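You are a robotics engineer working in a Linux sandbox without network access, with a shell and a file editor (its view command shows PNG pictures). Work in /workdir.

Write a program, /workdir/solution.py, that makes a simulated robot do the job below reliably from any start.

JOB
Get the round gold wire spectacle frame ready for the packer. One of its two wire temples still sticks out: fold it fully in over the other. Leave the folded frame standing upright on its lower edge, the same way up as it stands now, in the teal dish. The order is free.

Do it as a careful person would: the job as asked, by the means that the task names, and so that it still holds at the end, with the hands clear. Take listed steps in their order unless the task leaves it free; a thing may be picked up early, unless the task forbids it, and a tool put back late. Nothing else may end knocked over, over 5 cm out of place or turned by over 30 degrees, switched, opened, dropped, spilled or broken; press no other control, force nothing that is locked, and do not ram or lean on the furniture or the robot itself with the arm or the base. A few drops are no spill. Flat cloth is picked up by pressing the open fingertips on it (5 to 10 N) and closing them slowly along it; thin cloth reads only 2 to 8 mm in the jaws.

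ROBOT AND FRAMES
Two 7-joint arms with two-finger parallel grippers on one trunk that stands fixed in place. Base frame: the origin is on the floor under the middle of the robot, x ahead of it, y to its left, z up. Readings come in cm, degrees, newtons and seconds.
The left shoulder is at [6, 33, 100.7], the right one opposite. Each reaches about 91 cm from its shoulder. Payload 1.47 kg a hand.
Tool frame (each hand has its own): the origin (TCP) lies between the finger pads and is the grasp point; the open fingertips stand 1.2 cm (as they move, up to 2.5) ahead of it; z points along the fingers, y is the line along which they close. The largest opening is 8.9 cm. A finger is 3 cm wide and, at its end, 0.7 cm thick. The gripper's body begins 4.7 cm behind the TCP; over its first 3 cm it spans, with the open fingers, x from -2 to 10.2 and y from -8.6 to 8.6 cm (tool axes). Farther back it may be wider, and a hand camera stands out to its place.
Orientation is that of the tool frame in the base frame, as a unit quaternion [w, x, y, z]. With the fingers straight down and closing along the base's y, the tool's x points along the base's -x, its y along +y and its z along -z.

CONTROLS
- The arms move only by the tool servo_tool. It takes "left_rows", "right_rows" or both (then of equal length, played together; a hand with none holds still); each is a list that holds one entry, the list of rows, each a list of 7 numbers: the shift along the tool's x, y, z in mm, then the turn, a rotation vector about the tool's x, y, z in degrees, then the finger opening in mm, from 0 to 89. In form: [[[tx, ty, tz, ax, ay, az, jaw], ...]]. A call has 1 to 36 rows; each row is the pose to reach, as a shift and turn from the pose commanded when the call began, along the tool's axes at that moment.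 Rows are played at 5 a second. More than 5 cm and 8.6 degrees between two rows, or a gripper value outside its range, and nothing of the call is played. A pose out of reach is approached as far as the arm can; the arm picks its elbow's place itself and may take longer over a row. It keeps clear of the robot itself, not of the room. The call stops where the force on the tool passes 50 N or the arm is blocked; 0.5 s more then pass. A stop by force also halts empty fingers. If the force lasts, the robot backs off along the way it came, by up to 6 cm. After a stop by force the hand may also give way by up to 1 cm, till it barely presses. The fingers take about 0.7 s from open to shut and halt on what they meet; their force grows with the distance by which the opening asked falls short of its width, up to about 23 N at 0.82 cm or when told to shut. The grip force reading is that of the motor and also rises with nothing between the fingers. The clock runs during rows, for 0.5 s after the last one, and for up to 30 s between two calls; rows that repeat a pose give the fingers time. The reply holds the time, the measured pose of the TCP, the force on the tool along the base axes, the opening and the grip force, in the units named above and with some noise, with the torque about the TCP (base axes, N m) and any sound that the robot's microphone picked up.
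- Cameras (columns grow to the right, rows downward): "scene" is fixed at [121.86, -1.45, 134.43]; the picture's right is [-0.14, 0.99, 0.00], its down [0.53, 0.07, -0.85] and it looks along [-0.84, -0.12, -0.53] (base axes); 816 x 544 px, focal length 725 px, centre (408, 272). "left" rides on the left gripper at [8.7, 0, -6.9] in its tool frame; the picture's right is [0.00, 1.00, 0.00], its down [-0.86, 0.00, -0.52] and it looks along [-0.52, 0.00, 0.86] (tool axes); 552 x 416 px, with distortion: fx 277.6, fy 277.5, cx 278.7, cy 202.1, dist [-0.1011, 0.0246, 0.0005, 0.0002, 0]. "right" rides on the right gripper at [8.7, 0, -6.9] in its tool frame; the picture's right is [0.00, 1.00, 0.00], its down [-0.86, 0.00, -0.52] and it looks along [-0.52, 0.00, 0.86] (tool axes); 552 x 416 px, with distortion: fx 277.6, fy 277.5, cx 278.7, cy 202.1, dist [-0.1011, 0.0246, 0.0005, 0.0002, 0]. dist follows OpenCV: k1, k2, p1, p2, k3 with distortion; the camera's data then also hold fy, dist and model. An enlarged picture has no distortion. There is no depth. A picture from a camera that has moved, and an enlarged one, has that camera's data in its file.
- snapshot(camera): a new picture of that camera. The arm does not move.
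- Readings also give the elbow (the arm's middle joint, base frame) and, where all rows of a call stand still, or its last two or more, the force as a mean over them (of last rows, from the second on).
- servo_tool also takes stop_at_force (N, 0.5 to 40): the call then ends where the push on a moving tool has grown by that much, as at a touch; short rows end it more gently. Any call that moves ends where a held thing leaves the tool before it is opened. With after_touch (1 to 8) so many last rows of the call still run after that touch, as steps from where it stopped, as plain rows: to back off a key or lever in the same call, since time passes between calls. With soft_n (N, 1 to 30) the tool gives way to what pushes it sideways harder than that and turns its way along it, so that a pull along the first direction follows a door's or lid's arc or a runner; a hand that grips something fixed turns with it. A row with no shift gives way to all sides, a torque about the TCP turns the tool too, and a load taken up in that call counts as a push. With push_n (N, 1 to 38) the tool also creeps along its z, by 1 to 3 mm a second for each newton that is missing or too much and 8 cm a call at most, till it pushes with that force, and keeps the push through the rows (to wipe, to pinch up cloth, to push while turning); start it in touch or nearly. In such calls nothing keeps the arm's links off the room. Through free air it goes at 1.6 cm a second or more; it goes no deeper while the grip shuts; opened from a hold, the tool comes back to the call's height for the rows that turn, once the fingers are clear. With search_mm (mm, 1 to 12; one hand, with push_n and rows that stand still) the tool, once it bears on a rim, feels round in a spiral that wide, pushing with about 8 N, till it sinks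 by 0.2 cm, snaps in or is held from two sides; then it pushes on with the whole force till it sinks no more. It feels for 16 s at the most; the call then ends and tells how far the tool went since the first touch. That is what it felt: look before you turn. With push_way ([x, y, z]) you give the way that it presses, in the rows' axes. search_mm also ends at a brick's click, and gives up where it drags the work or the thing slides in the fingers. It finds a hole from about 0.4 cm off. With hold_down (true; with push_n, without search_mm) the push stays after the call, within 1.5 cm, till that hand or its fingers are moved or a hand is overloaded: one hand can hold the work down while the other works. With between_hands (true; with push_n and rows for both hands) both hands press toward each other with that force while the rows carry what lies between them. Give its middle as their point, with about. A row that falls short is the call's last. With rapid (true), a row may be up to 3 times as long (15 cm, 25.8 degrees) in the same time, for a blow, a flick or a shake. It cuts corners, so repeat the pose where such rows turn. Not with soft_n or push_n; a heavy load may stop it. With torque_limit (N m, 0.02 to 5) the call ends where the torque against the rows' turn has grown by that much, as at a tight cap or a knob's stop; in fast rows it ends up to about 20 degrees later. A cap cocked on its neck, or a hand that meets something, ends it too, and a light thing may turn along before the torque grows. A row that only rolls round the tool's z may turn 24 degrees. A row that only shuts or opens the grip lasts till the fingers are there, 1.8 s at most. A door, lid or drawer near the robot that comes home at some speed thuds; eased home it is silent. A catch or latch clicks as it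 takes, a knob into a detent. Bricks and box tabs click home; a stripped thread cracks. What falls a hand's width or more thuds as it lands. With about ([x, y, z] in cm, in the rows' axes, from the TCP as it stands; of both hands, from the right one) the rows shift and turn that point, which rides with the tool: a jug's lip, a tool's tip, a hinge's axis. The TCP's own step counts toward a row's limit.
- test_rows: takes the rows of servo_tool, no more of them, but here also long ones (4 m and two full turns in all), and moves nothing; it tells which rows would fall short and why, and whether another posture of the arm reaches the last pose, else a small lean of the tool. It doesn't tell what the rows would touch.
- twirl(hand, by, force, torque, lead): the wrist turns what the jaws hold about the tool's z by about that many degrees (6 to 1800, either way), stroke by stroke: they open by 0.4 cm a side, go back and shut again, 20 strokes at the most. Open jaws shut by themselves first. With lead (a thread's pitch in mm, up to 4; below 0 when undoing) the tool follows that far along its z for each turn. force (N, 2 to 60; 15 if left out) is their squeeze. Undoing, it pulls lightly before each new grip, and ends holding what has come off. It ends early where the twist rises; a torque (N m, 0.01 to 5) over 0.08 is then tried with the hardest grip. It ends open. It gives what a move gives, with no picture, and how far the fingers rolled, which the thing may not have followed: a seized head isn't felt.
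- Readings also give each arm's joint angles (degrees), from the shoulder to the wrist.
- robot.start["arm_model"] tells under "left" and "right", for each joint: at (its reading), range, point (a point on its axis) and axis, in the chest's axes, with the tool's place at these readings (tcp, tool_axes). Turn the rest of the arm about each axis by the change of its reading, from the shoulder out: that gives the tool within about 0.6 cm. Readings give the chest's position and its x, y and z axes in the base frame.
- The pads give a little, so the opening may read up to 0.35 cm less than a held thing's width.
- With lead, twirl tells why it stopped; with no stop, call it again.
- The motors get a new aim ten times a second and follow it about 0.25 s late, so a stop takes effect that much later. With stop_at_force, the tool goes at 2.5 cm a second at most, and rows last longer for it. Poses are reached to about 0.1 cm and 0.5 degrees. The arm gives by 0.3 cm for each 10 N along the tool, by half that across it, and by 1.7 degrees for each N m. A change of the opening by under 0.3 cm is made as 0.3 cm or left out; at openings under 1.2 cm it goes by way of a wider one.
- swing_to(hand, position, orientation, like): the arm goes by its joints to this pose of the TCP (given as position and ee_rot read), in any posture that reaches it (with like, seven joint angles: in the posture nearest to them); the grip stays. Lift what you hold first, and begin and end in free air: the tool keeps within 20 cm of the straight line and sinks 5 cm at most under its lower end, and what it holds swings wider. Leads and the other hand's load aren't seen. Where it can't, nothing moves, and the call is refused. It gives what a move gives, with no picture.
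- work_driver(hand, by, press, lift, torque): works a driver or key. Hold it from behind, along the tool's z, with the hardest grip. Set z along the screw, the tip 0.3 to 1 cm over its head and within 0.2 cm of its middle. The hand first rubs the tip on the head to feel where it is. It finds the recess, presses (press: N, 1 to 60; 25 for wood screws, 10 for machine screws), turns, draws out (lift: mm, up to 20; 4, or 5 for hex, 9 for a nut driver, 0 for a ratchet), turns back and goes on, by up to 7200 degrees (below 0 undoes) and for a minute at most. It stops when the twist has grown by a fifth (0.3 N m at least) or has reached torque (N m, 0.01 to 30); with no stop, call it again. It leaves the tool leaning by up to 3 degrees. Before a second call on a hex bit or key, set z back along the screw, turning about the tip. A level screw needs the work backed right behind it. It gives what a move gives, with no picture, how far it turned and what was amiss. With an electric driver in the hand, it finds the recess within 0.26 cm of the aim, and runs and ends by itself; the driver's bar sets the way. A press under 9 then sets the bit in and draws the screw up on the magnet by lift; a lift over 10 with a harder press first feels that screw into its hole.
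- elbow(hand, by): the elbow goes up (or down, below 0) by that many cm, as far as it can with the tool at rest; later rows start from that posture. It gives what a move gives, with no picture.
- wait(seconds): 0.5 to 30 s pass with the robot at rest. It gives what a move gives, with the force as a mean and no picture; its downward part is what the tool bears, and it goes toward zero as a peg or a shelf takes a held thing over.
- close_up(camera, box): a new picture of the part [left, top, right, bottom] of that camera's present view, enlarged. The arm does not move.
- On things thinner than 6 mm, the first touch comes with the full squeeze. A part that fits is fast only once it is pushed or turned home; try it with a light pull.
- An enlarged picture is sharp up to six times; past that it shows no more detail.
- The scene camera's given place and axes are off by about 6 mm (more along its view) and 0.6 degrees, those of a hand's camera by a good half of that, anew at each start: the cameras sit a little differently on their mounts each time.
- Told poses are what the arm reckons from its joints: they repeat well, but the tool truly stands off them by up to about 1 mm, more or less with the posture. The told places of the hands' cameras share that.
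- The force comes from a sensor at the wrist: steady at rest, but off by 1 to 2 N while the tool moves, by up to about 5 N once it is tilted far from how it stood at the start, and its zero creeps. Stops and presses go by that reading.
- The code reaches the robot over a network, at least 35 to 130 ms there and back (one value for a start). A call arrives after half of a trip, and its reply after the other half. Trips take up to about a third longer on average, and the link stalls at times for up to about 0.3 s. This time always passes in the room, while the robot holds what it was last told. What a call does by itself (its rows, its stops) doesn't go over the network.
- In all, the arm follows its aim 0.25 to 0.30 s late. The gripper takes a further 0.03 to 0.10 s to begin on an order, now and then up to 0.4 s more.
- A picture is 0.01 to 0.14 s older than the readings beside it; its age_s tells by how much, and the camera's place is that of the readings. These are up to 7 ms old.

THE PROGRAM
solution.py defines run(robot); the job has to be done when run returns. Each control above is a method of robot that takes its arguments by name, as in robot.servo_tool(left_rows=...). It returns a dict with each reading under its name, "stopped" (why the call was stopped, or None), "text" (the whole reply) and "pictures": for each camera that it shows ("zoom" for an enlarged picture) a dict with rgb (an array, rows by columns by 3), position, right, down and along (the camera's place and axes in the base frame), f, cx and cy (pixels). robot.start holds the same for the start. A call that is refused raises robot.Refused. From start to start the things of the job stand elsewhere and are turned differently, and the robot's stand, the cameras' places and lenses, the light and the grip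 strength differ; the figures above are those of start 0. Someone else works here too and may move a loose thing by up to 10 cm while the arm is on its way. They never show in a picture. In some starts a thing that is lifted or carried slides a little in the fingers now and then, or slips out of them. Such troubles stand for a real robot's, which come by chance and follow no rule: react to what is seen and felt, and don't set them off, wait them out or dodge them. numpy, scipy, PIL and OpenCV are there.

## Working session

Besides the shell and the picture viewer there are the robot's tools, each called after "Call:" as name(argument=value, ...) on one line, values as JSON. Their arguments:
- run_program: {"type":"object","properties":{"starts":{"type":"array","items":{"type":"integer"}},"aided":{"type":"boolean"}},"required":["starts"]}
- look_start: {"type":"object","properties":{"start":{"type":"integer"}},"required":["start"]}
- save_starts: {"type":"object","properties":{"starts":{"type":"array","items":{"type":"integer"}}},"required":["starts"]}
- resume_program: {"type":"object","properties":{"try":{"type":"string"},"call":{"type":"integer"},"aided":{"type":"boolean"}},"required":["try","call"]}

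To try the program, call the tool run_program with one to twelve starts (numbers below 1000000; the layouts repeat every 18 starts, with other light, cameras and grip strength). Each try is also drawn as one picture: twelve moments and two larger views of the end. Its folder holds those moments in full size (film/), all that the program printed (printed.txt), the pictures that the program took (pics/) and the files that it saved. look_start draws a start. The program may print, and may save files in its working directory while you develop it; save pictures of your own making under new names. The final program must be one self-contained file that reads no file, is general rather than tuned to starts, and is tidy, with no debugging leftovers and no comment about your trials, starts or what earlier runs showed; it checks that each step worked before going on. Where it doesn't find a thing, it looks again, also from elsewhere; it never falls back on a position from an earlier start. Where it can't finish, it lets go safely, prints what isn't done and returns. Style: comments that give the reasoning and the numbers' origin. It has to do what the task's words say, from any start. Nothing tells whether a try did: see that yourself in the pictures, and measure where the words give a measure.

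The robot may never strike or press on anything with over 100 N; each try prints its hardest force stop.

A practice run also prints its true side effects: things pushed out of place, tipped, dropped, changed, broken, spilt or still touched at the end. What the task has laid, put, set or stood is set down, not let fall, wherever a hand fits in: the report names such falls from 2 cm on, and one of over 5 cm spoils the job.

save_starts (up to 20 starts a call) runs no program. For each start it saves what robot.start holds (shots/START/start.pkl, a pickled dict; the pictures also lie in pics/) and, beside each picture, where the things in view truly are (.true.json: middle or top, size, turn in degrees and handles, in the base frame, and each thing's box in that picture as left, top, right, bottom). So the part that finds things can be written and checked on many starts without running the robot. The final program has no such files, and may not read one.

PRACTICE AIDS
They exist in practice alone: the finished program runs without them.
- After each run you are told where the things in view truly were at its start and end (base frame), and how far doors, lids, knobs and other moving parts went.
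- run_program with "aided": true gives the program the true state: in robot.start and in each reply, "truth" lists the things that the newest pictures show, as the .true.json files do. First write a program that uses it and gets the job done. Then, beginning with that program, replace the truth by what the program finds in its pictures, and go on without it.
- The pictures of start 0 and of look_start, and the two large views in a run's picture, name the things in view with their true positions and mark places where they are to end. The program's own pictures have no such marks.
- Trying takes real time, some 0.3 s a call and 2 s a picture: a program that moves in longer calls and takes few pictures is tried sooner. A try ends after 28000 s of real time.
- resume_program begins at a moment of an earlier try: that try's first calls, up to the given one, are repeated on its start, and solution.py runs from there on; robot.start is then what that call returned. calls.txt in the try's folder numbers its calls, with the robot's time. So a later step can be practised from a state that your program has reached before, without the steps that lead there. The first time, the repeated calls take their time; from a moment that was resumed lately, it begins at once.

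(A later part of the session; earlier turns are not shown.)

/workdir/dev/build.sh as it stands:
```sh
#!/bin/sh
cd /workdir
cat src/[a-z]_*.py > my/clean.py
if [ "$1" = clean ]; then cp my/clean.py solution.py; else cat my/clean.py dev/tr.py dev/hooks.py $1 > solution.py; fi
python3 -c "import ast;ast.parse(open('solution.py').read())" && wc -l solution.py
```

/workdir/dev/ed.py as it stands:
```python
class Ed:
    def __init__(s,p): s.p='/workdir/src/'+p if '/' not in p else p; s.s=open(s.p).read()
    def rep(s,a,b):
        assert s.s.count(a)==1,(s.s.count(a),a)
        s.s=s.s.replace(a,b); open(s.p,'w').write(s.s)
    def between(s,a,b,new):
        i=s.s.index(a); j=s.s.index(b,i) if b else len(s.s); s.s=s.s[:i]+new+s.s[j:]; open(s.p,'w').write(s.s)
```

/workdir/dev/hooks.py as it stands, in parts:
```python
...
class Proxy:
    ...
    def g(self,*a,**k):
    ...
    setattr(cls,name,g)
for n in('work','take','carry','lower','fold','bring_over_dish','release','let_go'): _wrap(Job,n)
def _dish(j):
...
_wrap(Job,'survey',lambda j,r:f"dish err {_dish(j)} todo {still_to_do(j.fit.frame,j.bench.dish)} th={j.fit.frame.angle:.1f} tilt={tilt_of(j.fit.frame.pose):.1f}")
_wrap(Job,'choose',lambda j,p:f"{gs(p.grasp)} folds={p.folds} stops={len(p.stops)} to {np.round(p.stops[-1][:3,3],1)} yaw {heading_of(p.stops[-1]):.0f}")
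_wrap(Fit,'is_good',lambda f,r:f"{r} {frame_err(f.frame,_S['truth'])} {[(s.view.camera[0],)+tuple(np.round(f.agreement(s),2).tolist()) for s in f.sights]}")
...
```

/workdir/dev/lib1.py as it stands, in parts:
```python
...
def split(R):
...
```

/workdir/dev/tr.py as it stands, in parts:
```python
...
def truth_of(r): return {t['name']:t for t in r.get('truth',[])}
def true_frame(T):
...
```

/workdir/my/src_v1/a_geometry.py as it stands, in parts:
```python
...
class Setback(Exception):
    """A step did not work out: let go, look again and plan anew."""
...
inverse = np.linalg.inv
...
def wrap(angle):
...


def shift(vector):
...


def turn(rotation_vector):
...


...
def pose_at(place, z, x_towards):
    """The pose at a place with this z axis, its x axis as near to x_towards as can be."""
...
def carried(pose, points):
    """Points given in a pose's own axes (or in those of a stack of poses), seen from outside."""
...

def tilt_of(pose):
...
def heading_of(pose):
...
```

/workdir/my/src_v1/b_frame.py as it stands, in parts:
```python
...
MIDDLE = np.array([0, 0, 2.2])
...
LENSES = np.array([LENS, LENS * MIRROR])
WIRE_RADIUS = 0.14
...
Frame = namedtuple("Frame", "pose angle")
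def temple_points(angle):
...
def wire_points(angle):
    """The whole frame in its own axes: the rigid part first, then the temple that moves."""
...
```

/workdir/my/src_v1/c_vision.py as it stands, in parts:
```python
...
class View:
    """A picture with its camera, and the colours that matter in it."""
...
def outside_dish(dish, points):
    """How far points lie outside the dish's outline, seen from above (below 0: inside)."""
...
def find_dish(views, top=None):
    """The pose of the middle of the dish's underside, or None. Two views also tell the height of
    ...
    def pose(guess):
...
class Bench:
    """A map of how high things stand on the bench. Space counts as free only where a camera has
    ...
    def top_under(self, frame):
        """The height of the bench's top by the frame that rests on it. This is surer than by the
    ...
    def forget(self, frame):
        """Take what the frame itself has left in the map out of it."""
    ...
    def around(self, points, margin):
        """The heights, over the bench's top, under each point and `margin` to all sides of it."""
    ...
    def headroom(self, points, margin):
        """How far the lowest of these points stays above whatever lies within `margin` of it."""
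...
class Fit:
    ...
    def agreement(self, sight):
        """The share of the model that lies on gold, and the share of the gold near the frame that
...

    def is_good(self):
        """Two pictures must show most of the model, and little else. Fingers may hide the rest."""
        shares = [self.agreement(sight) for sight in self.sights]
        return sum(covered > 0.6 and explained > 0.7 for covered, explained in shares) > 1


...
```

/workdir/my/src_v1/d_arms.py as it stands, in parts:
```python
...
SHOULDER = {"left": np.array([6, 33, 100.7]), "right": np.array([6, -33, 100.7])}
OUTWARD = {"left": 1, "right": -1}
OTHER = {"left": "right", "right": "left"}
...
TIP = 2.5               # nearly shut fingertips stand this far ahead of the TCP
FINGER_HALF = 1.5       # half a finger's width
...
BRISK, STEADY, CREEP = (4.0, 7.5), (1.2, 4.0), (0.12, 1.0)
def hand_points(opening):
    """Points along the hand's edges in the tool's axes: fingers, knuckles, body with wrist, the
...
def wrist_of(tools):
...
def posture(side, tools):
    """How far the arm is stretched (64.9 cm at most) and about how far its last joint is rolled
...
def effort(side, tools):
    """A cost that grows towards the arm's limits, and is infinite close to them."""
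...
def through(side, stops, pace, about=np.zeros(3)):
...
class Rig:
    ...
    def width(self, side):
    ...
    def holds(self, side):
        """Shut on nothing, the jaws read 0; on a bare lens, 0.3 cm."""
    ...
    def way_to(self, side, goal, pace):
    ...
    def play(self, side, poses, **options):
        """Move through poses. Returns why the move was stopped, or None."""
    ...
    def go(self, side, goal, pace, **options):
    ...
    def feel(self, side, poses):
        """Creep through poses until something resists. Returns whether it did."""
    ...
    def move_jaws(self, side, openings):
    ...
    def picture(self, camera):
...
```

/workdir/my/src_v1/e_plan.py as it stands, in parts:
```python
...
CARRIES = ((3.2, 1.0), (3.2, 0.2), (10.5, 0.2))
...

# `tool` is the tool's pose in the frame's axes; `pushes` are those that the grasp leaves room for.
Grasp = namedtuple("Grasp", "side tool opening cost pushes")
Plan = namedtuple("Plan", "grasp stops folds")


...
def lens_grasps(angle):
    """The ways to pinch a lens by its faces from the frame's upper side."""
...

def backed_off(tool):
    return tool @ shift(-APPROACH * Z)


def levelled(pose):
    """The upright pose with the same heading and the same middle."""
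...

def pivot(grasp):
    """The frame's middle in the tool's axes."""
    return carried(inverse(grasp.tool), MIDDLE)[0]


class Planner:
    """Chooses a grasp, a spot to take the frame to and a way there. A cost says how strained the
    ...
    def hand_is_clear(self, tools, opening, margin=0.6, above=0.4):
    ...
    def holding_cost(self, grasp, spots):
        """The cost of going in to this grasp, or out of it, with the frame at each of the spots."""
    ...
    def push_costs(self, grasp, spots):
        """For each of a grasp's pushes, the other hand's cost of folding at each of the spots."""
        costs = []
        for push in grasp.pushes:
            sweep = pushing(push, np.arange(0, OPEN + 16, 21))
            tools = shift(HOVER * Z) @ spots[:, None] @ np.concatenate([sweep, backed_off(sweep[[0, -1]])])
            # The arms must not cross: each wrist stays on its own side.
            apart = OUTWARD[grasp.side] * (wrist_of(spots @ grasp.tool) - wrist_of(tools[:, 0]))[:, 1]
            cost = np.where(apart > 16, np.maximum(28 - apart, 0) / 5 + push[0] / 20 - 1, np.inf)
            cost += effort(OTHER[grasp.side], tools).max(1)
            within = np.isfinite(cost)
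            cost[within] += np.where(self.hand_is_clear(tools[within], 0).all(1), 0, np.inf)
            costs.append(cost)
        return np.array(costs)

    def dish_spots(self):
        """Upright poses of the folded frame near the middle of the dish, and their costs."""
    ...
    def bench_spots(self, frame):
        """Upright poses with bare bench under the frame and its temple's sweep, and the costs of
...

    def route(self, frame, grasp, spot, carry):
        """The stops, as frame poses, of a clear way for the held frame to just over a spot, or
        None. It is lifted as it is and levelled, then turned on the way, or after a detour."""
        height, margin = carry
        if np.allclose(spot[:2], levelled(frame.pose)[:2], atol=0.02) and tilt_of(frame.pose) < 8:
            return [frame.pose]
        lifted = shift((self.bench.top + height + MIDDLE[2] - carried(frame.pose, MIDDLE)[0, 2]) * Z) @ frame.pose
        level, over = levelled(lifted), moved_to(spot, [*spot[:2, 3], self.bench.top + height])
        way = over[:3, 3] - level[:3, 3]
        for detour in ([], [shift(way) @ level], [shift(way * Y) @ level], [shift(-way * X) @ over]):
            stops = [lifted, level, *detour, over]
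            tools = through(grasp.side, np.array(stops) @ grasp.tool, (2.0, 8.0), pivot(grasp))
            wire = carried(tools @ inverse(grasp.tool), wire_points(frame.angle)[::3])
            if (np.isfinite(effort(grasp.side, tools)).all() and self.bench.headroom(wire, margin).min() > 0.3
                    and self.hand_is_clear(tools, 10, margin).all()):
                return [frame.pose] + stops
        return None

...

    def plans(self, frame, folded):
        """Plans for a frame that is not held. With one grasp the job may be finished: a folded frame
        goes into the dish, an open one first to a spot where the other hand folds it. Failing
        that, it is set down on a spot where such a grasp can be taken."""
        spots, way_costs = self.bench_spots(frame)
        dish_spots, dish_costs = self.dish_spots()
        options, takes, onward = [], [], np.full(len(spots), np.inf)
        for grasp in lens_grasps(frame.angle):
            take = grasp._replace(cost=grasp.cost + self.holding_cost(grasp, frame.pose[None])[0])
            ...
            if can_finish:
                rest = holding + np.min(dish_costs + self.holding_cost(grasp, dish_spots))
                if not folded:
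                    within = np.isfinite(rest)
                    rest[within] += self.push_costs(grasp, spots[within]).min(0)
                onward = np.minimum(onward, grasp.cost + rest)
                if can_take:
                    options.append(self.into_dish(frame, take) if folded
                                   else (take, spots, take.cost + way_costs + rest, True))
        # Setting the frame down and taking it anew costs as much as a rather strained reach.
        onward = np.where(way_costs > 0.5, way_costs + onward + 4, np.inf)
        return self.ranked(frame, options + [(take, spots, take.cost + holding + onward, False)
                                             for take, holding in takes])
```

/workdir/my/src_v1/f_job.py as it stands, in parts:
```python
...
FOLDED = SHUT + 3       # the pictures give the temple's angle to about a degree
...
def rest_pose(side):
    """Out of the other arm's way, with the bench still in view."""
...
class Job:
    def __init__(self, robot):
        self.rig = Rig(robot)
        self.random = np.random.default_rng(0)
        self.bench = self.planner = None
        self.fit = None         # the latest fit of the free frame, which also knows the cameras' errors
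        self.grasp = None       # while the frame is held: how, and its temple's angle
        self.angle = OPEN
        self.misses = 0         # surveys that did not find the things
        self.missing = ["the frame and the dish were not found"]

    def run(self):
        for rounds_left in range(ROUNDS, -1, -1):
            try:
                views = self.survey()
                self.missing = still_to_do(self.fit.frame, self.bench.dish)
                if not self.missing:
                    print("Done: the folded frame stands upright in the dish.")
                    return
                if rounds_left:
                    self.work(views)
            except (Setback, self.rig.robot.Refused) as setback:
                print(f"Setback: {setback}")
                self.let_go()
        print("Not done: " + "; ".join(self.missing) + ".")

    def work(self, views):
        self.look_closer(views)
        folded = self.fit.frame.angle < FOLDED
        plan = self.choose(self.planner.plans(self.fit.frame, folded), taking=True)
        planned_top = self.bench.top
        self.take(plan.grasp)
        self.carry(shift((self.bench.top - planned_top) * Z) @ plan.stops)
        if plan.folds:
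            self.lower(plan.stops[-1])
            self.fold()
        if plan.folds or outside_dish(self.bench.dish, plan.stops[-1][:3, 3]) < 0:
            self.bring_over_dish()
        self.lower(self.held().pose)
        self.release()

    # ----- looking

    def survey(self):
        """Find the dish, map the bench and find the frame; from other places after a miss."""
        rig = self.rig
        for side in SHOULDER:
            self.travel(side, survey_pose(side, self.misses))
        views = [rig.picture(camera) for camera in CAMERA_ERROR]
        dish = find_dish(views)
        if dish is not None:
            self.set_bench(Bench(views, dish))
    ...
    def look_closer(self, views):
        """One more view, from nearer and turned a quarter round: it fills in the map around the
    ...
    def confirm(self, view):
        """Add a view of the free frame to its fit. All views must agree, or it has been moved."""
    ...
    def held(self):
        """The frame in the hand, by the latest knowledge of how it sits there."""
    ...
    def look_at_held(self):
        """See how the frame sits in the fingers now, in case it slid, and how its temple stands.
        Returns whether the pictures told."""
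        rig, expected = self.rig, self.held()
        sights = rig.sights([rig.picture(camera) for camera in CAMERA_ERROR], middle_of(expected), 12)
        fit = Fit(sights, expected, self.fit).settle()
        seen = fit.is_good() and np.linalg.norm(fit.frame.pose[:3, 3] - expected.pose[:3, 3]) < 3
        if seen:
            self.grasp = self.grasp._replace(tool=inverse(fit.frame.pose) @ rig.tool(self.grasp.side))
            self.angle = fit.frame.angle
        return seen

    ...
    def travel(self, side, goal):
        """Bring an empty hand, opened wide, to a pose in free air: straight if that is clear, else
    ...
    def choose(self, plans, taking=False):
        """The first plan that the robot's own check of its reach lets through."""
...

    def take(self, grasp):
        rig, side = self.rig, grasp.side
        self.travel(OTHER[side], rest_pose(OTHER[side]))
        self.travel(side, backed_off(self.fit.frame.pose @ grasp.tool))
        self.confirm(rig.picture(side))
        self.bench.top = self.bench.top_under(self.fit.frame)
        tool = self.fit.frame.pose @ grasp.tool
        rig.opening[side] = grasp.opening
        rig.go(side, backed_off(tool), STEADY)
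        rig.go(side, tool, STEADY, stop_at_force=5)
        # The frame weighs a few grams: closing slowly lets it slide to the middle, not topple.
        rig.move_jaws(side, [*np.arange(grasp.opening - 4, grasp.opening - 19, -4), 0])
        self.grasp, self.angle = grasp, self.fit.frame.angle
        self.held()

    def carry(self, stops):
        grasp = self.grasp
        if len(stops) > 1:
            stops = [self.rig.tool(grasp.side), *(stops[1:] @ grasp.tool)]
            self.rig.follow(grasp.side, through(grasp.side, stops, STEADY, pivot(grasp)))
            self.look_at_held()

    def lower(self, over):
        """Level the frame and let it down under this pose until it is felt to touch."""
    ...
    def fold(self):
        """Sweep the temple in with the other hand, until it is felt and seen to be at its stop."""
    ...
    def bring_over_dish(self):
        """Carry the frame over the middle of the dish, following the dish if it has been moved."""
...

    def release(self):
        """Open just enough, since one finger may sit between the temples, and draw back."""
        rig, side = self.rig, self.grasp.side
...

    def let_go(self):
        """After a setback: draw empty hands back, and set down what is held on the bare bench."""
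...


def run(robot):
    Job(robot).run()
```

```bash
cd /workdir/dev; cat > /tmp/e1.py <<'EOF'
from ed import Ed
e=Ed('e_plan.py')
e.rep('''# `tool` is the tool's pose in the frame's axes; `pushes` are those that the grasp leaves room for.
Grasp = namedtuple("Grasp", "side tool opening cost pushes")
Plan = namedtuple("Plan", "grasp stops folds")
''','''RIM_OPENING = 58        # a rim is 4.4 cm high; this leaves 0.7 cm to spare on each side

# `tool` is the tool's pose in the frame's axes; `pushes` are those that the grasp leaves room for.
Grasp = namedtuple("Grasp", "side tool opening cost pushes")
# At the last of the stops the frame is folded, or passed on to the `taker` grasp, or just set down.
Plan = namedtuple("Plan", "grasp stops folds taker", defaults=(False, None))
''')
e.rep('''def backed_off(tool):''','''def rim_grasps(frame, bench):
    """The ways to span one rim of a lying frame from above, stopping just short of what it lies on."""
    temple = carried(frame.pose, temple_points(frame.angle))
    for lens, flip in product(carried(frame.pose, LENSES), (1, -1)):
        floor = bench.top + bench.around(lens, 0)[0]
        tool = pose_at([*lens[:2], max(floor + 0.6, lens[2] - 0.5) + TIP], -Z, flip * frame.pose[:3, 0])
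        hand = carried(tool, hand_points(RIM_OPENING))
        # Lying on its face, an open frame has its temple up among the hand's parts.
        if cKDTree(temple).query(hand[hand[:, 2] > tool[2, 3]])[0].min() > 2:
            for side in SHOULDER:
                # The higher lens lets the fingertips get farther past its rim.
                yield Grasp(side, inverse(frame.pose) @ tool, RIM_OPENING, 3 * max(floor + 1 - lens[2], 0), [])


def backed_off(tool):''')
e.rep('''def pivot(grasp):''','''def arms_apart(side, tools, other_tools):
    """A cost that keeps two arms at work on the frame from crossing: each wrist to its own side."""
    apart = OUTWARD[side] * (wrist_of(tools) - wrist_of(other_tools))[:, 1]
    return np.where(apart > 16, np.maximum(28 - apart, 0) / 5, np.inf)


def pivot(grasp):''')
e.rep('''            # The arms must not cross: each wrist stays on its own side.
            apart = OUTWARD[grasp.side] * (wrist_of(spots @ grasp.tool) - wrist_of(tools[:, 0]))[:, 1]
            cost = np.where(apart > 16, np.maximum(28 - apart, 0) / 5 + push[0] / 20 - 1, np.inf)
''','''            cost = arms_apart(grasp.side, spots @ grasp.tool, tools[:, 0]) + push[0] / 20 - 1
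''')
e.between('''    def route(self''','''    def plans(self''','''    def raised(self, poses, angle, height):
        """The frame's poses moved up or down till its lowest point is so high over the bench."""
        lowest = carried(poses, wire_points(angle)[::3])[..., 2].min(-1)
        return shift((self.bench.top + height + WIRE_RADIUS - lowest)[..., None] * Z) @ poses

    def route(self, frame, grasp, spot, carry):
        """The stops, as frame poses, of a clear way for the held frame to just over a spot, or
        None. It is lifted as it is and tilted as at the spot, then turned on the way there, which
        may be a detour; failing that, it is also tilted on the way."""
        height, margin = carry
        if np.allclose(spot[:2], levelled(frame.pose)[:2], atol=0.02) and tilt_of(frame.pose) < 8:
            return [frame.pose]
        lifted, over = self.raised(np.array([frame.pose, spot]), frame.angle, height)
        tilted = turn((heading_of(lifted) - heading_of(over)) * Z) @ over
        tilted = shift((carried(lifted, MIDDLE) - carried(tilted, MIDDLE))[0] * [1, 1, 0]) @ tilted
        way = over[:3, 3] - tilted[:3, 3]
        for vias in ([tilted], [tilted, shift(way) @ tilted], [tilted, shift(way * Y) @ tilted],
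                     [tilted, shift(-way * X) @ over], []):
            stops = [lifted, *vias, over]
            tools = through(grasp.side, np.array(stops) @ grasp.tool, (2.0, 8.0), pivot(grasp))
            wire = carried(tools @ inverse(grasp.tool), wire_points(frame.angle)[::3])
            if (np.isfinite(effort(grasp.side, tools)).all() and self.bench.headroom(wire, margin).min() > 0.3
                    and self.hand_is_clear(tools, grasp.opening - 18, margin).all()):
                return [frame.pose] + stops
        return None

    def ranked(self, frame, options):
        """Plans, best first, from options (a plan without its stops, spots, their costs). A little
        chance in the order keeps a second attempt from repeating the first."""
        candidates = []
        for plan, spots, costs in options:
            costs = costs + self.random.uniform(0, 0.5, len(costs))
            # Near neighbours tend to fail alike, so the list thins out as it goes down.
            order = costs.argsort()[[rank for rank in (0, 1, 2, 4, 7, 12, 20, 32, 50) if rank < len(costs)]]
            candidates += [(costs[i], plan, spots[i]) for i in order if np.isfinite(costs[i])]
        candidates.sort(key=lambda candidate: candidate[0])
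        for carry, (_, plan, spot) in product(CARRIES, candidates[:120]):
            stops = self.route(frame, plan.grasp, spot, carry)
            if stops:
                yield plan._replace(stops=np.array(stops))

    def into_dish(self, frame, grasp):
        spots, costs = self.dish_spots()
        turned = np.abs(wrap(heading_of(spots) - heading_of(frame.pose)))
        return Plan(grasp, None), spots, grasp.cost + costs + turned / 90 + self.holding_cost(grasp, spots)

    def onto_bench(self, frame, grasp):
        spots, costs = self.bench_spots(frame)
        return Plan(grasp, None), spots, costs + self.holding_cost(grasp, spots)

    def handovers(self, frame):
        """Plans for a frame that lies flat, where no finger fits under a lens. One hand takes it by
        a rim and tips it half way up; the other pinches the free lens and tips it the rest."""
        spots, way_costs = self.bench_spots(frame)
        tipped = spots @ shift(MIDDLE) @ turn(np.copysign(45, frame.pose[2, 1]) * X) @ shift(-MIDDLE)
        tipped = self.raised(tipped, frame.angle, CARRIES[0][0])
        # The taking hand leans outwards by some 15 degrees, away from the other.
        takers = [(taker, taker.cost + self.holding_cost(taker, tipped) + self.holding_cost(taker, spots))
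                  for taker in lens_grasps(frame.angle) if 0.2 < -np.sign(taker.tool[0, 3]) * taker.tool[0, 2] < 0.3]
        options = []
        for giver in rim_grasps(frame, self.bench):
            cost = giver.cost + self.holding_cost(giver, frame.pose[None])[0]
            if np.isfinite(cost):
                costs = cost + way_costs + self.holding_cost(giver, tipped)
                options += [(Plan(giver, None, taker=taker), tipped,
                             costs + taking + arms_apart(giver.side, tipped @ giver.tool, tipped @ taker.tool))
                            for taker, taking in takers
                            if taker.side != giver.side and taker.tool[0, 3] * giver.tool[0, 3] < 0]
        return self.ranked(frame, options)

''')
e.rep('''else (take, spots, take.cost + way_costs + rest, True))''','''else (Plan(take, None, folds=True), spots, take.cost + way_costs + rest))''')
e.rep('''[(take, spots, take.cost + holding + onward, False)''','''[(Plan(take, None), spots, take.cost + holding + onward)''')

e=Ed('c_vision.py')
e.rep('''    def is_good(self):
        """Two pictures must show most of the model, and little else. Fingers may hide the rest."""
        shares = [self.agreement(sight) for sight in self.sights]
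        return sum(covered > 0.6 and explained > 0.7 for covered, explained in shares) > 1''','''    def is_good(self, share=0.6):
        """Two pictures must show this share of the model, and little else."""
        shares = [self.agreement(sight) for sight in self.sights]
        return sum(covered > share and explained > 0.7 for covered, explained in shares) > 1''')

e=Ed('f_job.py')
e.between('''    def work(self''','''    # ----- looking''','''    def work(self, views):
        self.look_closer(views)
        plan = self.choose(self.plans(self.fit.frame), taking=True)
        planned_top = self.bench.top
        self.take(plan)
        stops = shift((self.bench.top - planned_top) * Z) @ plan.stops
        if plan.taker:
            self.hand_over(stops, plan.taker)
            self.bring_over_bench()
        else:
            self.carry(stops)
            if plan.folds:
                self.lower(stops[-1])
                self.fold()
            if plan.folds or outside_dish(self.bench.dish, stops[-1][:3, 3]) < 0:
                self.bring_over_dish()
        self.lower(self.held().pose)
        self.release()

    def plans(self, frame):
        if abs(tilt_of(frame.pose) - 90) < 30:
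            yield from islice(self.planner.handovers(frame), 15)
        yield from self.planner.plans(frame, frame.angle < FOLDED)

''')
e.rep('''        seen = fit.is_good() and''','''        # The fingers hide up to half of the wire.
        seen = fit.is_good(0.4) and''')
e.between('''    def take(self''','''    def carry(self''','''    def take(self, plan):
        """Take the free frame, after a last look from just before it."""
        side = plan.grasp.side
        self.travel(OTHER[side], rest_pose(OTHER[side]))
        self.travel(side, backed_off(self.fit.frame.pose @ plan.grasp.tool))
        self.confirm(self.rig.picture(side))
        self.bench.top = self.bench.top_under(self.fit.frame)
        self.grip(self.fit.frame, plan.grasp, from_floor=bool(plan.taker))

    def grip(self, frame, grasp, from_floor=False):
        rig, side, tool = self.rig, grasp.side, frame.pose @ grasp.tool
        rig.opening[side] = grasp.opening
        rig.go(side, backed_off(tool), STEADY)
        rig.go(side, tool, STEADY, stop_at_force=5)
        if from_floor and rig.feel(side, rig.way_to(side, shift(-1.3 * Z) @ tool, CREEP)):
            rig.go(side, shift(0.15 * Z) @ rig.tool(side), STEADY)      # the tips advance as they close
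        # The frame weighs a few grams: closing slowly lets it slide to the middle, not topple.
        rig.move_jaws(side, [*np.arange(grasp.opening - 4, grasp.opening - 19, -4), 0])
        if not rig.holds(side):
            raise Setback("the fingers missed the frame")
        self.grasp, self.angle = grasp._replace(tool=inverse(frame.pose) @ rig.tool(side)), frame.angle

    def hand_over(self, stops, taker):
        """Tip the frame up by its rim and pass it on. Failing that, put it back as it lay."""
        rig, giver = self.rig, self.grasp.side
        way_back = stops[1::-1] @ self.grasp.tool
        try:
            self.carry(stops)
            self.travel(taker.side, backed_off(self.held().pose @ taker.tool))
            self.look_at_held()
            self.grip(self.held(), taker)
        except self.failures:
            self.withdraw(taker.side)
            if rig.holds(giver):
                rig.play(giver, through(giver, [rig.tool(giver), *way_back], STEADY), stop_at_force=5)
                self.release()
            raise
        rig.move_jaws(giver, [RIM_OPENING])
        rig.go(giver, backed_off(rig.tool(giver)), STEADY)
        self.look_at_held()

''')
e.rep('''    def release(self):''','''    def bring_over_bench(self):
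        side = OTHER[self.grasp.side]
        self.travel(side, rest_pose(side))
        frame = self.held()
        self.carry(self.choose(self.planner.ranked(frame, [self.planner.onto_bench(frame, self.grasp)])).stops)

    def release(self):''')
e.between('''    def let_go(self''','''def run(robot)''','''    def withdraw(self, side):
        """Draw a hand that is not holding the frame back along its fingers, if it is down at work."""
        rig = self.rig
        if self.bench and rig.tool(side)[2, 3] < self.bench.top + 20:
            with suppress(*self.failures):
                if rig.holds(side):
                    rig.move_jaws(side, [10 * rig.width(side) + 4])
                rig.go(side, backed_off(rig.tool(side)), STEADY)

    def let_go(self):
        """After a setback: draw empty hands back, and set down what is held on the bare bench."""
        holder = self.grasp.side if self.grasp and self.rig.holds(self.grasp.side) else None
        for side in SHOULDER:
            if side != holder:
                self.withdraw(side)
        if holder:
            for step in (self.bring_over_bench, lambda: self.lower(self.held().pose), self.release):
                with suppress(*self.failures):
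                    step()
        self.grasp = None


''')
e.rep('''            except (Setback, self.rig.robot.Refused) as setback:''','''            except self.failures as setback:''')
e.rep('''        self.random = np''','''        self.failures = (Setback, robot.Refused)
        self.random = np''')
e=Ed('/workdir/dev/hooks.py')
e.rep("for n in('work','take',","for n in('work','take','grip','hand_over','bring_over_bench',")
e.rep('''folds={p.folds} stops''','''folds={p.folds} taker={p.taker and gs(p.taker)} stops''')
EOF
python3 /tmp/e1.py; cd /workdir; dev/build.sh; cat > dev/t5.py <<'EOF'
import pickle,glob,time,sys
exec(''.join(open(f'/workdir/src/{n}.py').read() for n in('a_geometry','b_frame','c_vision','d_arms','e_plan')))
from tr import *
np.set_printoptions(suppress=True,linewidth=200)
def gs(g): return f"{g.side} lens{np.sign(g.tool[0,3]):+.0f} tilt{np.degrees(np.arctan2(-g.tool[0,2],-g.tool[2,2])):.0f} flip{np.sign(g.tool[0,0]):+.0f} open{g.opening:.0f} c{g.cost:.1f}"
s=pickle.load(open(f'/workdir/runs/007_start35/survey.pkl','rb')); T=truth_of(s['start'])
V=[View(c,s[c]) for c in('left','right','scene')]
d=find_dish(V,80.); b=Bench(V,d); fr=Frame(*true_frame(T)); b.forget(fr); pl=Planner(b,np.random.default_rng(0))
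def show(fr):
    t0=time.time(); p=next(pl.handovers(fr),None)
    print(p and (gs(p.grasp),gs(p.taker),len(p.stops),np.round(p.stops[-1][:3,3],1),round(heading_of(p.stops[-1]))),round(time.time()-t0,1))
show(fr)
for place in ([66,-15],[68,7]):
  for ang,roll in ((8,90),(8,-80),(90,90)):
    for yaw in (0,90,180,270):
        P=pl.raised(shift([*place,80])@turn(yaw*Z)@turn(roll*X)@shift(-MIDDLE),ang,0.3*(place[1]>0))
        print(place,ang,roll,yaw,end=' '); show(Frame(P,ang))
EOF
cd dev; python3 t5.py
```

```text
1229 solution.pyTraceback (most recent call last):
  File "/tmp/e1.py", line 1, in <module>
    from ed import Ed
ModuleNotFoundError: No module named 'ed'
Traceback (most recent call last):
  File "/workdir/dev/t5.py", line 12, in <module>
    show(fr)
    ~~~~^^^^
  File "/workdir/dev/t5.py", line 10, in show
    t0=time.time(); p=next(pl.handovers(fr),None)
                           ^^^^^^^^^^^^
AttributeError: 'Planner' object has no attribute 'handovers'
```

```bash
cd /workdir/dev; export PYTHONPATH=/workdir/dev; python3 /tmp/e1.py; cd /workdir; dev/build.sh; cd dev; python3 t5.py
```

```text
1325 solution.pyTraceback (most recent call last):
  File "/workdir/dev/t5.py", line 2, in <module>
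    exec(''.join(open(f'/workdir/src/{n}.py').read() for n in('a_geometry','b_frame','c_vision','d_arms','e_plan')))
    ~~~~^^^^^^^^^^^^^^^^^^^^^^^^^^^^^^^^^^^^^^^^^^^^^^^^^^^^^^^^^^^^^^^^^^^^^^^^^^^^^^^^^^^^^^^^^^^^^^^^^^^^^^^^^^^^
  File "<string>", line 16, in <module>
ModuleNotFoundError: No module named 'cv2'
```

```bash
cd /workdir/dev; echo $PYTHONPATH; python3 t5.py
```

```text
None 1.3
[66, -15] 8 90 0 None 1.4
[66, -15] 8 90 90 ('right lens-1 tilt-0 flip-1 open58 c1.9', 'left lens+1 tilt15 flip-1 open38 c6.0', 4, array([ 66.1, -10.6,  83.5]), 180) 1.5
[66, -15] 8 90 180 ('right lens-1 tilt-0 flip-1 open58 c1.9', 'left lens+1 tilt15 flip-1 open38 c6.0', 4, array([ 66.1, -10.6,  83.5]), 180) 1.4
[66, -15] 8 90 270 None 1.8
[66, -15] 8 -80 0 ('right lens+1 tilt-0 flip+1 open58 c0.0', 'left lens-1 tilt-15 flip+1 open31 c3.0', 4, array([ 62.3, -16.3,  84.5]), -30) 1.3
[66, -15] 8 -80 90 ('right lens+1 tilt0 flip+1 open58 c0.0', 'left lens-1 tilt-15 flip+1 open31 c3.0', 3, array([ 62.3, -16.3,  84.5]), -30) 1.4
[66, -15] 8 -80 180 ('right lens+1 tilt0 flip-1 open58 c0.0', 'left lens-1 tilt-15 flip+1 open31 c3.0', 4, array([ 62. , -16.1,  84.5]), -45) 1.3
[66, -15] 8 -80 270 ('right lens+1 tilt0 flip+1 open58 c0.0', 'left lens-1 tilt-15 flip+1 open31 c3.0', 4, array([ 62.3, -16.3,  84.5]), -30) 1.4
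[66, -15] 90 90 0 None 1.4
[66, -15] 90 90 90 ('right lens-1 tilt-0 flip-1 open58 c1.9', 'left lens+1 tilt15 flip-1 open31 c1.0', 4, array([ 66.1, -10.6,  83.5]), 180) 1.4
[66, -15] 90 90 180 ('right lens-1 tilt-0 flip-1 open58 c1.9', 'left lens+1 tilt15 flip-1 open31 c1.0', 4, array([ 66.1, -10.6,  83.5]), 180) 1.4
[66, -15] 90 90 270 None 1.7
[68, 7] 8 90 0 None 1.4
[68, 7] 8 90 90 ('left lens+1 tilt-0 flip+1 open58 c1.9', 'right lens-1 tilt-15 flip+1 open31 c3.0', 4, array([ 65.3, -19.7,  83.5]), 30) 1.5
[68, 7] 8 90 180 ('left lens+1 tilt-0 flip-1 open58 c1.9', 'right lens-1 tilt-15 flip+1 open31 c3.0', 3, array([ 65.3, -19.7,  83.5]), 30) 1.4
[68, 7] 8 90 270 None 1.8
[68, 7] 8 -80 0 ('left lens-1 tilt-0 flip+1 open58 c0.0', 'right lens+1 tilt15 flip-1 open38 c6.0', 3, array([ 62.3, -13.7,  84.5]), -150) 1.3
[68, 7] 8 -80 90 None 1.3
[68, 7] 8 -80 180 None 1.3
[68, 7] 8 -80 270 ('left lens-1 tilt0 flip-1 open58 c0.0', 'right lens+1 tilt15 flip-1 open38 c6.0', 4, array([65.3, -7.7, 84.5]), -150) 1.3
[68, 7] 90 90 0 None 1.3
[68, 7] 90 90 90 None 1.5
[68, 7] 90 90 180 None 1.4
[68, 7] 90 90 270 None 1.4
```

```bash
cd /workdir/dev; cat > t6.py <<'EOF'
exec(open('t5.py').read().split('show(fr)\n')[0])
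def dbg(fr):
    for g in rim_grasps(fr,b):
        t=fr.pose@g.tool; print('  ',gs(g),np.round(t[:3,3],1),np.round(posture(g.side,t)),pl.hand_is_clear(t,58),pl.holding_cost(g,fr.pose[None]))
    r=pl.ranked; 
    def rk(f,o):
        for p,s,c in o: print('     opt',gs(p.grasp),gs(p.taker),np.isfinite(c).sum(),c.min().round(1),np.round(s[c.argmin()][:3,3]),heading_of(s[c.argmin()]).round())
        return r(f,o)
    pl.ranked=rk; show(fr); pl.ranked=r
dbg(fr)
for place,ang,roll,yaw in (([66,-15],8,90,0),([68,7],8,-80,90)):
    print(place,ang,roll,yaw); dbg(Frame(pl.raised(shift([*place,80])@turn(yaw*Z)@turn(roll*X)@shift(-MIDDLE),ang,0.3*(place[1]>0)),ang))
EOF
python3 t6.py
```

```text
   left lens+1 tilt7 flip+1 open58 c0.3 [ 55.9 -19.9  83.1] [ 66. 172.] False [inf]
   right lens+1 tilt7 flip+1 open58 c0.3 [ 55.9 -19.9  83.1] [  45. -127.] False [inf]
   left lens+1 tilt7 flip-1 open58 c0.3 [ 55.9 -19.9  83.1] [66. -8.] False [inf]
   right lens+1 tilt7 flip-1 open58 c0.3 [ 55.9 -19.9  83.1] [45. 53.] False [inf]
   left lens-1 tilt7 flip+1 open58 c0.8 [ 61.4 -24.2  83.1] [ 72. 172.] True [inf]
   right lens-1 tilt7 flip+1 open58 c0.8 [ 61.4 -24.2  83.1] [  49. -133.] True [4.44478634]
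   left lens-1 tilt7 flip-1 open58 c0.8 [ 61.4 -24.2  83.1] [72. -8.] True [inf]
   right lens-1 tilt7 flip-1 open58 c0.8 [ 61.4 -24.2  83.1] [49. 47.] True [0.]
     opt right lens-1 tilt7 flip+1 open58 c0.8 left lens+1 tilt15 flip+1 open31 c1.0 0 inf [ 59. -37.  92.] -60.0
     opt right lens-1 tilt7 flip+1 open58 c0.8 left lens+1 tilt15 flip+1 open25 c4.0 0 inf [ 59. -37.  92.] -60.0
     opt right lens-1 tilt7 flip+1 open58 c0.8 left lens+1 tilt15 flip-1 open31 c1.0 0 inf [ 59. -37.  92.] -60.0
     opt right lens-1 tilt7 flip+1 open58 c0.8 left lens+1 tilt15 flip-1 open25 c4.0 0 inf [ 59. -37.  92.] -60.0
     opt right lens-1 tilt7 flip-1 open58 c0.8 left lens+1 tilt15 flip+1 open31 c1.0 0 inf [ 59. -37.  92.] -60.0
     opt right lens-1 tilt7 flip-1 open58 c0.8 left lens+1 tilt15 flip+1 open25 c4.0 0 inf [ 59. -37.  92.] -60.0
     opt right lens-1 tilt7 flip-1 open58 c0.8 left lens+1 tilt15 flip-1 open31 c1.0 0 inf [ 59. -37.  92.] -60.0
     opt right lens-1 tilt7 flip-1 open58 c0.8 left lens+1 tilt15 flip-1 open25 c4.0 0 inf [ 59. -37.  92.] -60.0
None 1.3
[66, -15] 8 90 0
   left lens+1 tilt-0 flip+1 open58 c1.9 [ 69.4 -15.   83.1] [ 72. -37.] True [inf]
   right lens+1 tilt-0 flip+1 open58 c1.9 [ 69.4 -15.   83.1] [59. 16.] True [2.81172836]
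   left lens+1 tilt-0 flip-1 open58 c1.9 [ 69.4 -15.   83.1] [ 72. 143.] True [inf]
   right lens+1 tilt-0 flip-1 open58 c1.9 [ 69.4 -15.   83.1] [  59. -164.] True [inf]
   left lens-1 tilt-0 flip+1 open58 c1.9 [ 62.6 -15.   83.1] [ 67. -40.] True [inf]
   right lens-1 tilt-0 flip+1 open58 c1.9 [ 62.6 -15.   83.1] [52. 18.] True [0.]
   left lens-1 tilt-0 flip-1 open58 c1.9 [ 62.6 -15.   83.1] [ 67. 140.] True [inf]
   right lens-1 tilt-0 flip-1 open58 c1.9 [ 62.6 -15.   83.1] [  52. -162.] True [inf]
     opt right lens+1 tilt-0 flip+1 open58 c1.9 left lens-1 tilt-15 flip+1 open43 c5.0 0 inf [ 62. -35.  83.] -60.0
     opt right lens+1 tilt-0 flip+1 open58 c1.9 left lens-1 tilt-15 flip+1 open31 c3.0 0 inf [ 62. -35.  83.] -60.0
     opt right lens+1 tilt-0 flip+1 open58 c1.9 left lens-1 tilt-15 flip-1 open43 c5.0 0 inf [ 62. -35.  83.] -60.0
     opt right lens+1 tilt-0 flip+1 open58 c1.9 left lens-1 tilt-15 flip-1 open31 c3.0 0 inf [ 62. -35.  83.] -60.0
     opt right lens-1 tilt-0 flip+1 open58 c1.9 left lens+1 tilt15 flip+1 open38 c6.0 0 inf [ 62. -35.  83.] -60.0
     opt right lens-1 tilt-0 flip+1 open58 c1.9 left lens+1 tilt15 flip+1 open37 c9.0 0 inf [ 62. -35.  83.] -60.0
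     opt right lens-1 tilt-0 flip+1 open58 c1.9 left lens+1 tilt15 flip-1 open38 c6.0 0 inf [ 62. -35.  83.] -60.0
     opt right lens-1 tilt-0 flip+1 open58 c1.9 left lens+1 tilt15 flip-1 open37 c9.0 0 inf [ 62. -35.  83.] -60.0
None 1.4
[68, 7] 8 -80 90
   left lens+1 tilt0 flip+1 open58 c0.0 [68.  10.4 85.2] [  59. -110.] True [4.94958676]
   right lens+1 tilt0 flip+1 open58 c0.0 [68.  10.4 85.2] [ 69. -55.] True [inf]
   left lens+1 tilt0 flip-1 open58 c0.0 [68.  10.4 85.2] [59. 70.] True [3.51220263]
   right lens+1 tilt0 flip-1 open58 c0.0 [68.  10.4 85.2] [ 69. 125.] True [inf]
   left lens-1 tilt0 flip+1 open58 c0.0 [68.   3.6 85.2] [  62. -115.] True [inf]
   right lens-1 tilt0 flip+1 open58 c0.0 [68.   3.6 85.2] [ 65. -59.] True [inf]
   left lens-1 tilt0 flip-1 open58 c0.0 [68.   3.6 85.2] [62. 65.] True [inf]
   right lens-1 tilt0 flip-1 open58 c0.0 [68.   3.6 85.2] [ 65. 121.] True [inf]
     opt left lens+1 tilt0 flip+1 open58 c0.0 right lens-1 tilt-15 flip+1 open43 c5.0 0 inf [ 59. -37.  85.] -60.0
     opt left lens+1 tilt0 flip+1 open58 c0.0 right lens-1 tilt-15 flip+1 open31 c3.0 0 inf [ 59. -37.  85.] -60.0
     opt left lens+1 tilt0 flip+1 open58 c0.0 right lens-1 tilt-15 flip-1 open43 c5.0 0 inf [ 59. -37.  85.] -60.0
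     opt left lens+1 tilt0 flip+1 open58 c0.0 right lens-1 tilt-15 flip-1 open31 c3.0 0 inf [ 59. -37.  85.] -60.0
     opt left lens+1 tilt0 flip-1 open58 c0.0 right lens-1 tilt-15 flip+1 open43 c5.0 0 inf [ 59. -37.  85.] -60.0
     opt left lens+1 tilt0 flip-1 open58 c0.0 right lens-1 tilt-15 flip+1 open31 c3.0 0 inf [ 59. -37.  85.] -60.0
     opt left lens+1 tilt0 flip-1 open58 c0.0 right lens-1 tilt-15 flip-1 open43 c5.0 0 inf [ 59. -37.  85.] -60.0
     opt left lens+1 tilt0 flip-1 open58 c0.0 right lens-1 tilt-15 flip-1 open31 c3.0 0 inf [ 59. -37.  85.] -60.0
None 1.2
```

```bash
cd /workdir/dev; cat > /tmp/e2.py <<'EOF'
from ed import Ed
e=Ed('e_plan.py')
e.between('def rim_grasps','def backed_off','''def rim_grasps(frame, bench):
    """The ways to span one rim of a lying frame from above, stopping just short of what it lies on."""
    temple = cKDTree(carried(frame.pose, temple_points(frame.angle)))
    for lens, flip, lean in product(carried(frame.pose, LENSES), (1, -1), (0, 20, -20)):
        floor = bench.top + bench.around(lens, 0)[0]
        tip = pose_at([*lens[:2], max(floor + 0.6, lens[2] - 0.5)], -Z, flip * frame.pose[:3, 0])
        # A lean lengthens the reach, but leaves only the fingertips' lower corners for the rim.
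        tool = tip @ turn(lean * Y) @ shift(np.sign(lean) * (FINGER_HALF - 0.4) * X - TIP * Z)
        hand = carried(tool, hand_points(RIM_OPENING))
        # Lying on its face, an open frame has its temple up among the hand's parts.
        if temple.query(hand[hand[:, 2] > tool[2, 3]])[0].min() > 2:
            # The higher lens lets the fingertips get farther past its rim.
            cost = abs(lean) / 4 + 3 * max(floor + 1 - lens[2], 0)
            for side in SHOULDER:
                yield Grasp(side, inverse(frame.pose) @ tool, RIM_OPENING, cost, [])


''')
e.between('    def handovers','    def plans','''    def handovers(self, frame):
        """Plans for a frame that lies flat, where no finger fits under a lens. One hand takes it by
        a rim and tips it half way up; the other pinches the free lens and tips it the rest."""
        spots, way_costs = self.bench_spots(frame)
        # Raising one end of the frame lets both hands lean towards the robot.
        tips = turn([0 * Y, 25 * Y, -25 * Y]) @ turn(np.copysign(45, frame.pose[2, 1]) * X)
        tipped = (spots[:, None] @ shift(MIDDLE) @ tips @ shift(-MIDDLE)).reshape(-1, 4, 4)
        tipped, way_costs = self.raised(tipped, frame.angle, 2.0), np.add.outer(way_costs, [0, 1, 1]).ravel()
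        # The taking hand leans outwards by some 15 degrees, away from the other.
        takers = [(taker, taker.cost + self.holding_cost(taker, tipped)) for taker in lens_grasps(frame.angle)
                  if 0.2 < -np.sign(taker.tool[0, 3]) * taker.tool[0, 2] < 0.3]
        options = []
        for giver in rim_grasps(frame, self.bench):
            cost = giver.cost + self.holding_cost(giver, frame.pose[None])[0]
            if np.isfinite(cost):
                costs = cost + way_costs + self.holding_cost(giver, tipped)
                options += [(Plan(giver, None, taker=taker), tipped,
                             costs + taking + arms_apart(giver.side, tipped @ giver.tool, tipped @ taker.tool))
                            for taker, taking in takers
                            if taker.side != giver.side and taker.tool[0, 3] * giver.tool[0, 3] < 0]
        return self.ranked(frame, options)

''')
EOF
python3 /tmp/e2.py; python3 t5.py
```

```text
None 1.2
[66, -15] 8 90 0 None 1.4
[66, -15] 8 90 90 ('right lens-1 tilt-0 flip-1 open58 c1.9', 'left lens+1 tilt15 flip-1 open38 c6.0', 4, array([ 66.1, -10.6,  83.5]), 180) 1.4
[66, -15] 8 90 180 ('right lens-1 tilt-0 flip-1 open58 c1.9', 'left lens+1 tilt15 flip-1 open38 c6.0', 4, array([ 66.1, -10.6,  83.5]), 180) 1.3
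[66, -15] 8 90 270 None 1.7
[66, -15] 8 -80 0 ('right lens+1 tilt-0 flip+1 open58 c0.0', 'left lens-1 tilt-15 flip+1 open31 c3.0', 4, array([ 62.3, -16.3,  84.5]), -30) 1.2
[66, -15] 8 -80 90 ('right lens+1 tilt0 flip+1 open58 c0.0', 'left lens-1 tilt-15 flip+1 open31 c3.0', 3, array([ 62.3, -16.3,  84.5]), -30) 1.4
[66, -15] 8 -80 180 ('right lens+1 tilt0 flip-1 open58 c0.0', 'left lens-1 tilt-15 flip+1 open31 c3.0', 4, array([ 62. , -16.1,  84.5]), -45) 1.3
[66, -15] 8 -80 270 ('right lens+1 tilt0 flip+1 open58 c0.0', 'left lens-1 tilt-15 flip+1 open31 c3.0', 4, array([ 62.3, -16.3,  84.5]), -30) 1.3
[66, -15] 90 90 0 None 1.3
[66, -15] 90 90 90 ('right lens-1 tilt-0 flip-1 open58 c1.9', 'left lens+1 tilt15 flip-1 open31 c1.0', 4, array([ 66.1, -10.6,  83.5]), 180) 1.3
[66, -15] 90 90 180 ('right lens-1 tilt-0 flip-1 open58 c1.9', 'left lens+1 tilt15 flip-1 open31 c1.0', 4, array([ 66.1, -10.6,  83.5]), 180) 1.3
[66, -15] 90 90 270 None 1.6
[68, 7] 8 90 0 None 1.3
[68, 7] 8 90 90 ('left lens+1 tilt-0 flip+1 open58 c1.9', 'right lens-1 tilt-15 flip+1 open31 c3.0', 4, array([ 65.3, -19.7,  83.5]), 30) 1.4
[68, 7] 8 90 180 ('left lens+1 tilt-0 flip-1 open58 c1.9', 'right lens-1 tilt-15 flip+1 open31 c3.0', 3, array([ 65.3, -19.7,  83.5]), 30) 1.3
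[68, 7] 8 90 270 None 1.6
[68, 7] 8 -80 0 ('left lens-1 tilt-0 flip+1 open58 c0.0', 'right lens+1 tilt15 flip-1 open38 c6.0', 3, array([ 62.3, -13.7,  84.5]), -150) 1.1
[68, 7] 8 -80 90 None 1.2
[68, 7] 8 -80 180 None 1.2
[68, 7] 8 -80 270 ('left lens-1 tilt0 flip-1 open58 c0.0', 'right lens+1 tilt15 flip-1 open38 c6.0', 4, array([65.3, -7.7, 84.5]), -150) 1.2
[68, 7] 90 90 0 None 1.3
[68, 7] 90 90 90 None 1.3
[68, 7] 90 90 180 None 1.3
[68, 7] 90 90 270 None 1.3Traceback (most recent call last):
  File "/tmp/e2.py", line 1, in <module>
    from ed import Ed
ModuleNotFoundError: No module named 'ed'
```

```bash
cd /workdir/dev; printf '#!/bin/sh\ncd /workdir/dev; python3 - \n' > /workdir/dev/edit; chmod +x edit; ./edit < /tmp/e2.py; python3 t5.py | cut -c1-170 | sed 's/open[0-9]*//g; s/array//'
```

```text
('right lens-1 tilt7 flip-1  c0.8', 'left lens+1 tilt15 flip+1  c1.0', 3, ([ 67.7, -21.6,  88.2]), 45) 2.7
[66, -15] 8 90 0 ('left lens-1 tilt-90 flip+1  c6.9', 'right lens+1 tilt15 flip+1  c6.0', 4, ([ 63.9, -13.7,  83.5]), -30) 2.8
[66, -15] 8 90 90 ('right lens+1 tilt-0 flip-1  c1.9', 'left lens-1 tilt-15 flip-1  c3.0', 4, ([ 64.1, -16.3,  85.2]), -165) 3.6
[66, -15] 8 90 180 ('right lens+1 tilt-0 flip-1  c1.9', 'left lens-1 tilt-15 flip-1  c3.0', 4, ([ 64.1, -16.3,  85.2]), -165) 2.7
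[66, -15] 8 90 270 ('right lens+1 tilt-0 flip-1  c1.9', 'left lens-1 tilt-15 flip-1  c3.0', 3, ([ 64.4, -16. ,  85.2]), -150) 3.6
[66, -15] 8 -80 0 ('right lens+1 tilt-0 flip+1  c0.0', 'left lens-1 tilt-15 flip+1  c3.0', 4, ([ 65.7, -19.5,  84.5]), -15) 2.3
[66, -15] 8 -80 90 ('right lens+1 tilt0 flip+1  c0.0', 'left lens-1 tilt-15 flip+1  c3.0', 3, ([ 62.7, -19.5,  84.5]), -15) 3.6
[66, -15] 8 -80 180 ('right lens+1 tilt0 flip-1  c0.0', 'left lens-1 tilt-15 flip+1  c3.0', 3, ([ 59.1, -16.3,  86.6]), -60) 2.4
[66, -15] 8 -80 270 ('right lens+1 tilt0 flip+1  c0.0', 'left lens-1 tilt-15 flip+1  c3.0', 4, ([ 62.3, -16.3,  84.5]), -30) 3.6
[66, -15] 90 90 0 ('left lens-1 tilt-90 flip-1  c6.9', 'right lens+1 tilt15 flip+1  c1.0', 3, ([ 63.3, -19.3,  85.2]), 15) 2.1
[66, -15] 90 90 90 ('right lens-1 tilt-0 flip-1  c1.9', 'left lens+1 tilt15 flip-1  c1.0', 4, ([ 68.7, -13.5,  83.5]), 165) 2.3
[66, -15] 90 90 180 ('right lens-1 tilt-0 flip-1  c1.9', 'left lens+1 tilt15 flip-1  c1.0', 4, ([ 66.1, -16.6,  83.5]), 180) 2.2
[66, -15] 90 90 270 ('right lens-1 tilt-0 flip-1  c1.9', 'left lens+1 tilt15 flip-1  c1.0', 3, ([ 64.1, -16.3,  85.2]), -165) 2.4
[68, 7] 8 90 0 ('left lens+1 tilt-90 flip+1  c6.9', 'right lens-1 tilt-15 flip+1  c3.0', 3, ([62.6, 22.5, 83.5]), 15) 2.6
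[68, 7] 8 90 90 ('left lens+1 tilt-0 flip+1  c1.9', 'right lens-1 tilt-15 flip+1  c3.0', 4, ([65.8, 25.7, 85.2]), 30) 2.8
[68, 7] 8 90 180 ('right lens+1 tilt90 flip-1  c6.9', 'left lens-1 tilt-15 flip-1  c3.0', 4, ([ 63.9, -10.3,  83.5]), -150) 2.5
[68, 7] 8 90 270 ('left lens+1 tilt-90 flip+1  c6.9', 'right lens-1 tilt-15 flip+1  c3.0', 3, ([62.6, 22.5, 83.5]), 15) 3.0
[68, 7] 8 -80 0 ('left lens-1 tilt-0 flip+1  c0.0', 'right lens+1 tilt15 flip-1  c6.0', 3, ([ 65.5, -10.4,  85.6]), -135) 2.2
[68, 7] 8 -80 90 ('left lens+1 tilt0 flip-1  c0.0', 'right lens-1 tilt-15 flip-1  c3.0', 3, ([ 70.1, -10.7,  85.6]), 165) 2.4
[68, 7] 8 -80 180 ('left lens+1 tilt0 flip-1  c0.0', 'right lens-1 tilt-15 flip-1  c3.0', 4, ([ 66.8, -13.4,  85.6]), 180) 2.3
[68, 7] 8 -80 270 ('left lens-1 tilt0 flip-1  c0.0', 'right lens+1 tilt15 flip-1  c6.0', 4, ([65.3, -7.7, 84.5]), -150) 2.5
[68, 7] 90 90 0 None 2.1
[68, 7] 90 90 90 ('right lens-1 tilt-90 flip-1  c6.9', 'left lens+1 tilt15 flip-1  c1.0', 4, ([ 69.3, -10.7,  85.2]), 165) 2.2
[68, 7] 90 90 180 None 2.1
[68, 7] 90 90 270 None 2.4
```

```bash
cd /workdir; dev/build.sh
```

```text
1330 solution.py
```

Call:
run_program(starts=[53], aided=true)

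```text
start 53: the program ran to its end; ended at 167 s after 113 calls; force stops 0; side effects: none; picture: runs/013_start53/film.png
truly, at the start (base frame, cm): left temple middle [52.0, -19.6, 72.0], turned to 90.0 degrees (shut 8.0, open 90.0); round spectacle frame middle [58.6, -22.1, 80.5], turned 142.0 degrees; washed dish middle [68.0, 7.0, 81.1], turned 0.0 degrees; right temple middle [57.0, -21.2, 80.1], turned to -0.0 degrees (shut 0.0, open 90.0); glasses case lid middle [66.0, -45.0, 84.8], turned to -0.0 degrees (shut 0.0, open 100.0)
truly, at the end (base frame, cm): left temple middle [71.7, -17.4, 82.4], turned to 90.0 degrees (shut 8.0, open 90.0); round spectacle frame middle [60.9, -15.0, 82.2], turned -66.0 degrees; washed dish middle [68.0, 7.0, 81.1], turned 0.0 degrees; right temple middle [62.0, -16.4, 82.4], turned to 0.0 degrees (shut 0.0, open 90.0); parts scale tare button middle [78.3, 15.5, 84.5], slid to -0.0 (shut 0.0, open 0.4); glasses case lid middle [66.0, -45.0, 84.8], turned to -0.0 degrees (shut 0.0, open 100.0); glasses case middle [66.0, -45.0, 81.4], turned -90.0 degrees; white inner box middle [64.0, 10.8, 64.8], turned -90.0 degrees
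truly, parts that move: left temple turns from 8 (shut) to 90 (open) degrees: 90 at the start, 88.8 to 90 on the way, 90 at the end; right temple turns from 0 (shut) to 90 (open) degrees: -0 at the start, -0 to 0.8 on the way, 0 at the end; glasses case lid turns from 0 (shut) to 100 (open) degrees: -0 at the start, -0 to -0 on the way, -0 at the end; parts scale power switch turns from 0 (shut) to 20 (open) degrees: -0 at the start, -0 to -0 on the way, -0 at the end; parts scale tare button slides from 0 (shut) to 4 (open) mm: -0 at the start, -0 to -0 on the way, -0 at the end; bar code reader power switch turns from 0 (shut) to 20 (open) degrees: -0 at the start, -0 to -0 on the way, -0 at the end; packing bench left drawer slides from 0 (shut) to 340 (open) mm: 0 at the start, 0 to 0 on the way, 0 at the end
Setback: the left hand did not arrive: out of reach
Setback: the left hand did not arrive: out of reach
Setback: the left hand did not arrive: out of reach
Setback: the left hand did not arrive: out of reach
Setback: the left hand did not arrive: out of reach
Setback: the left hand did not arrive: out of reach
Setback: the left hand did not arrive: out of reach
Setback: the left hand did not arrive: out of reach
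Setback: the left hand did not arrive: out of reach
Setback: the left hand did not arrive: out of reach
Setback: the left hand did not arrive: out of reach
Setback: the left hand did not arrive: out of reach
Not done: the temple is not folded in; the frame is not in the dish.
```

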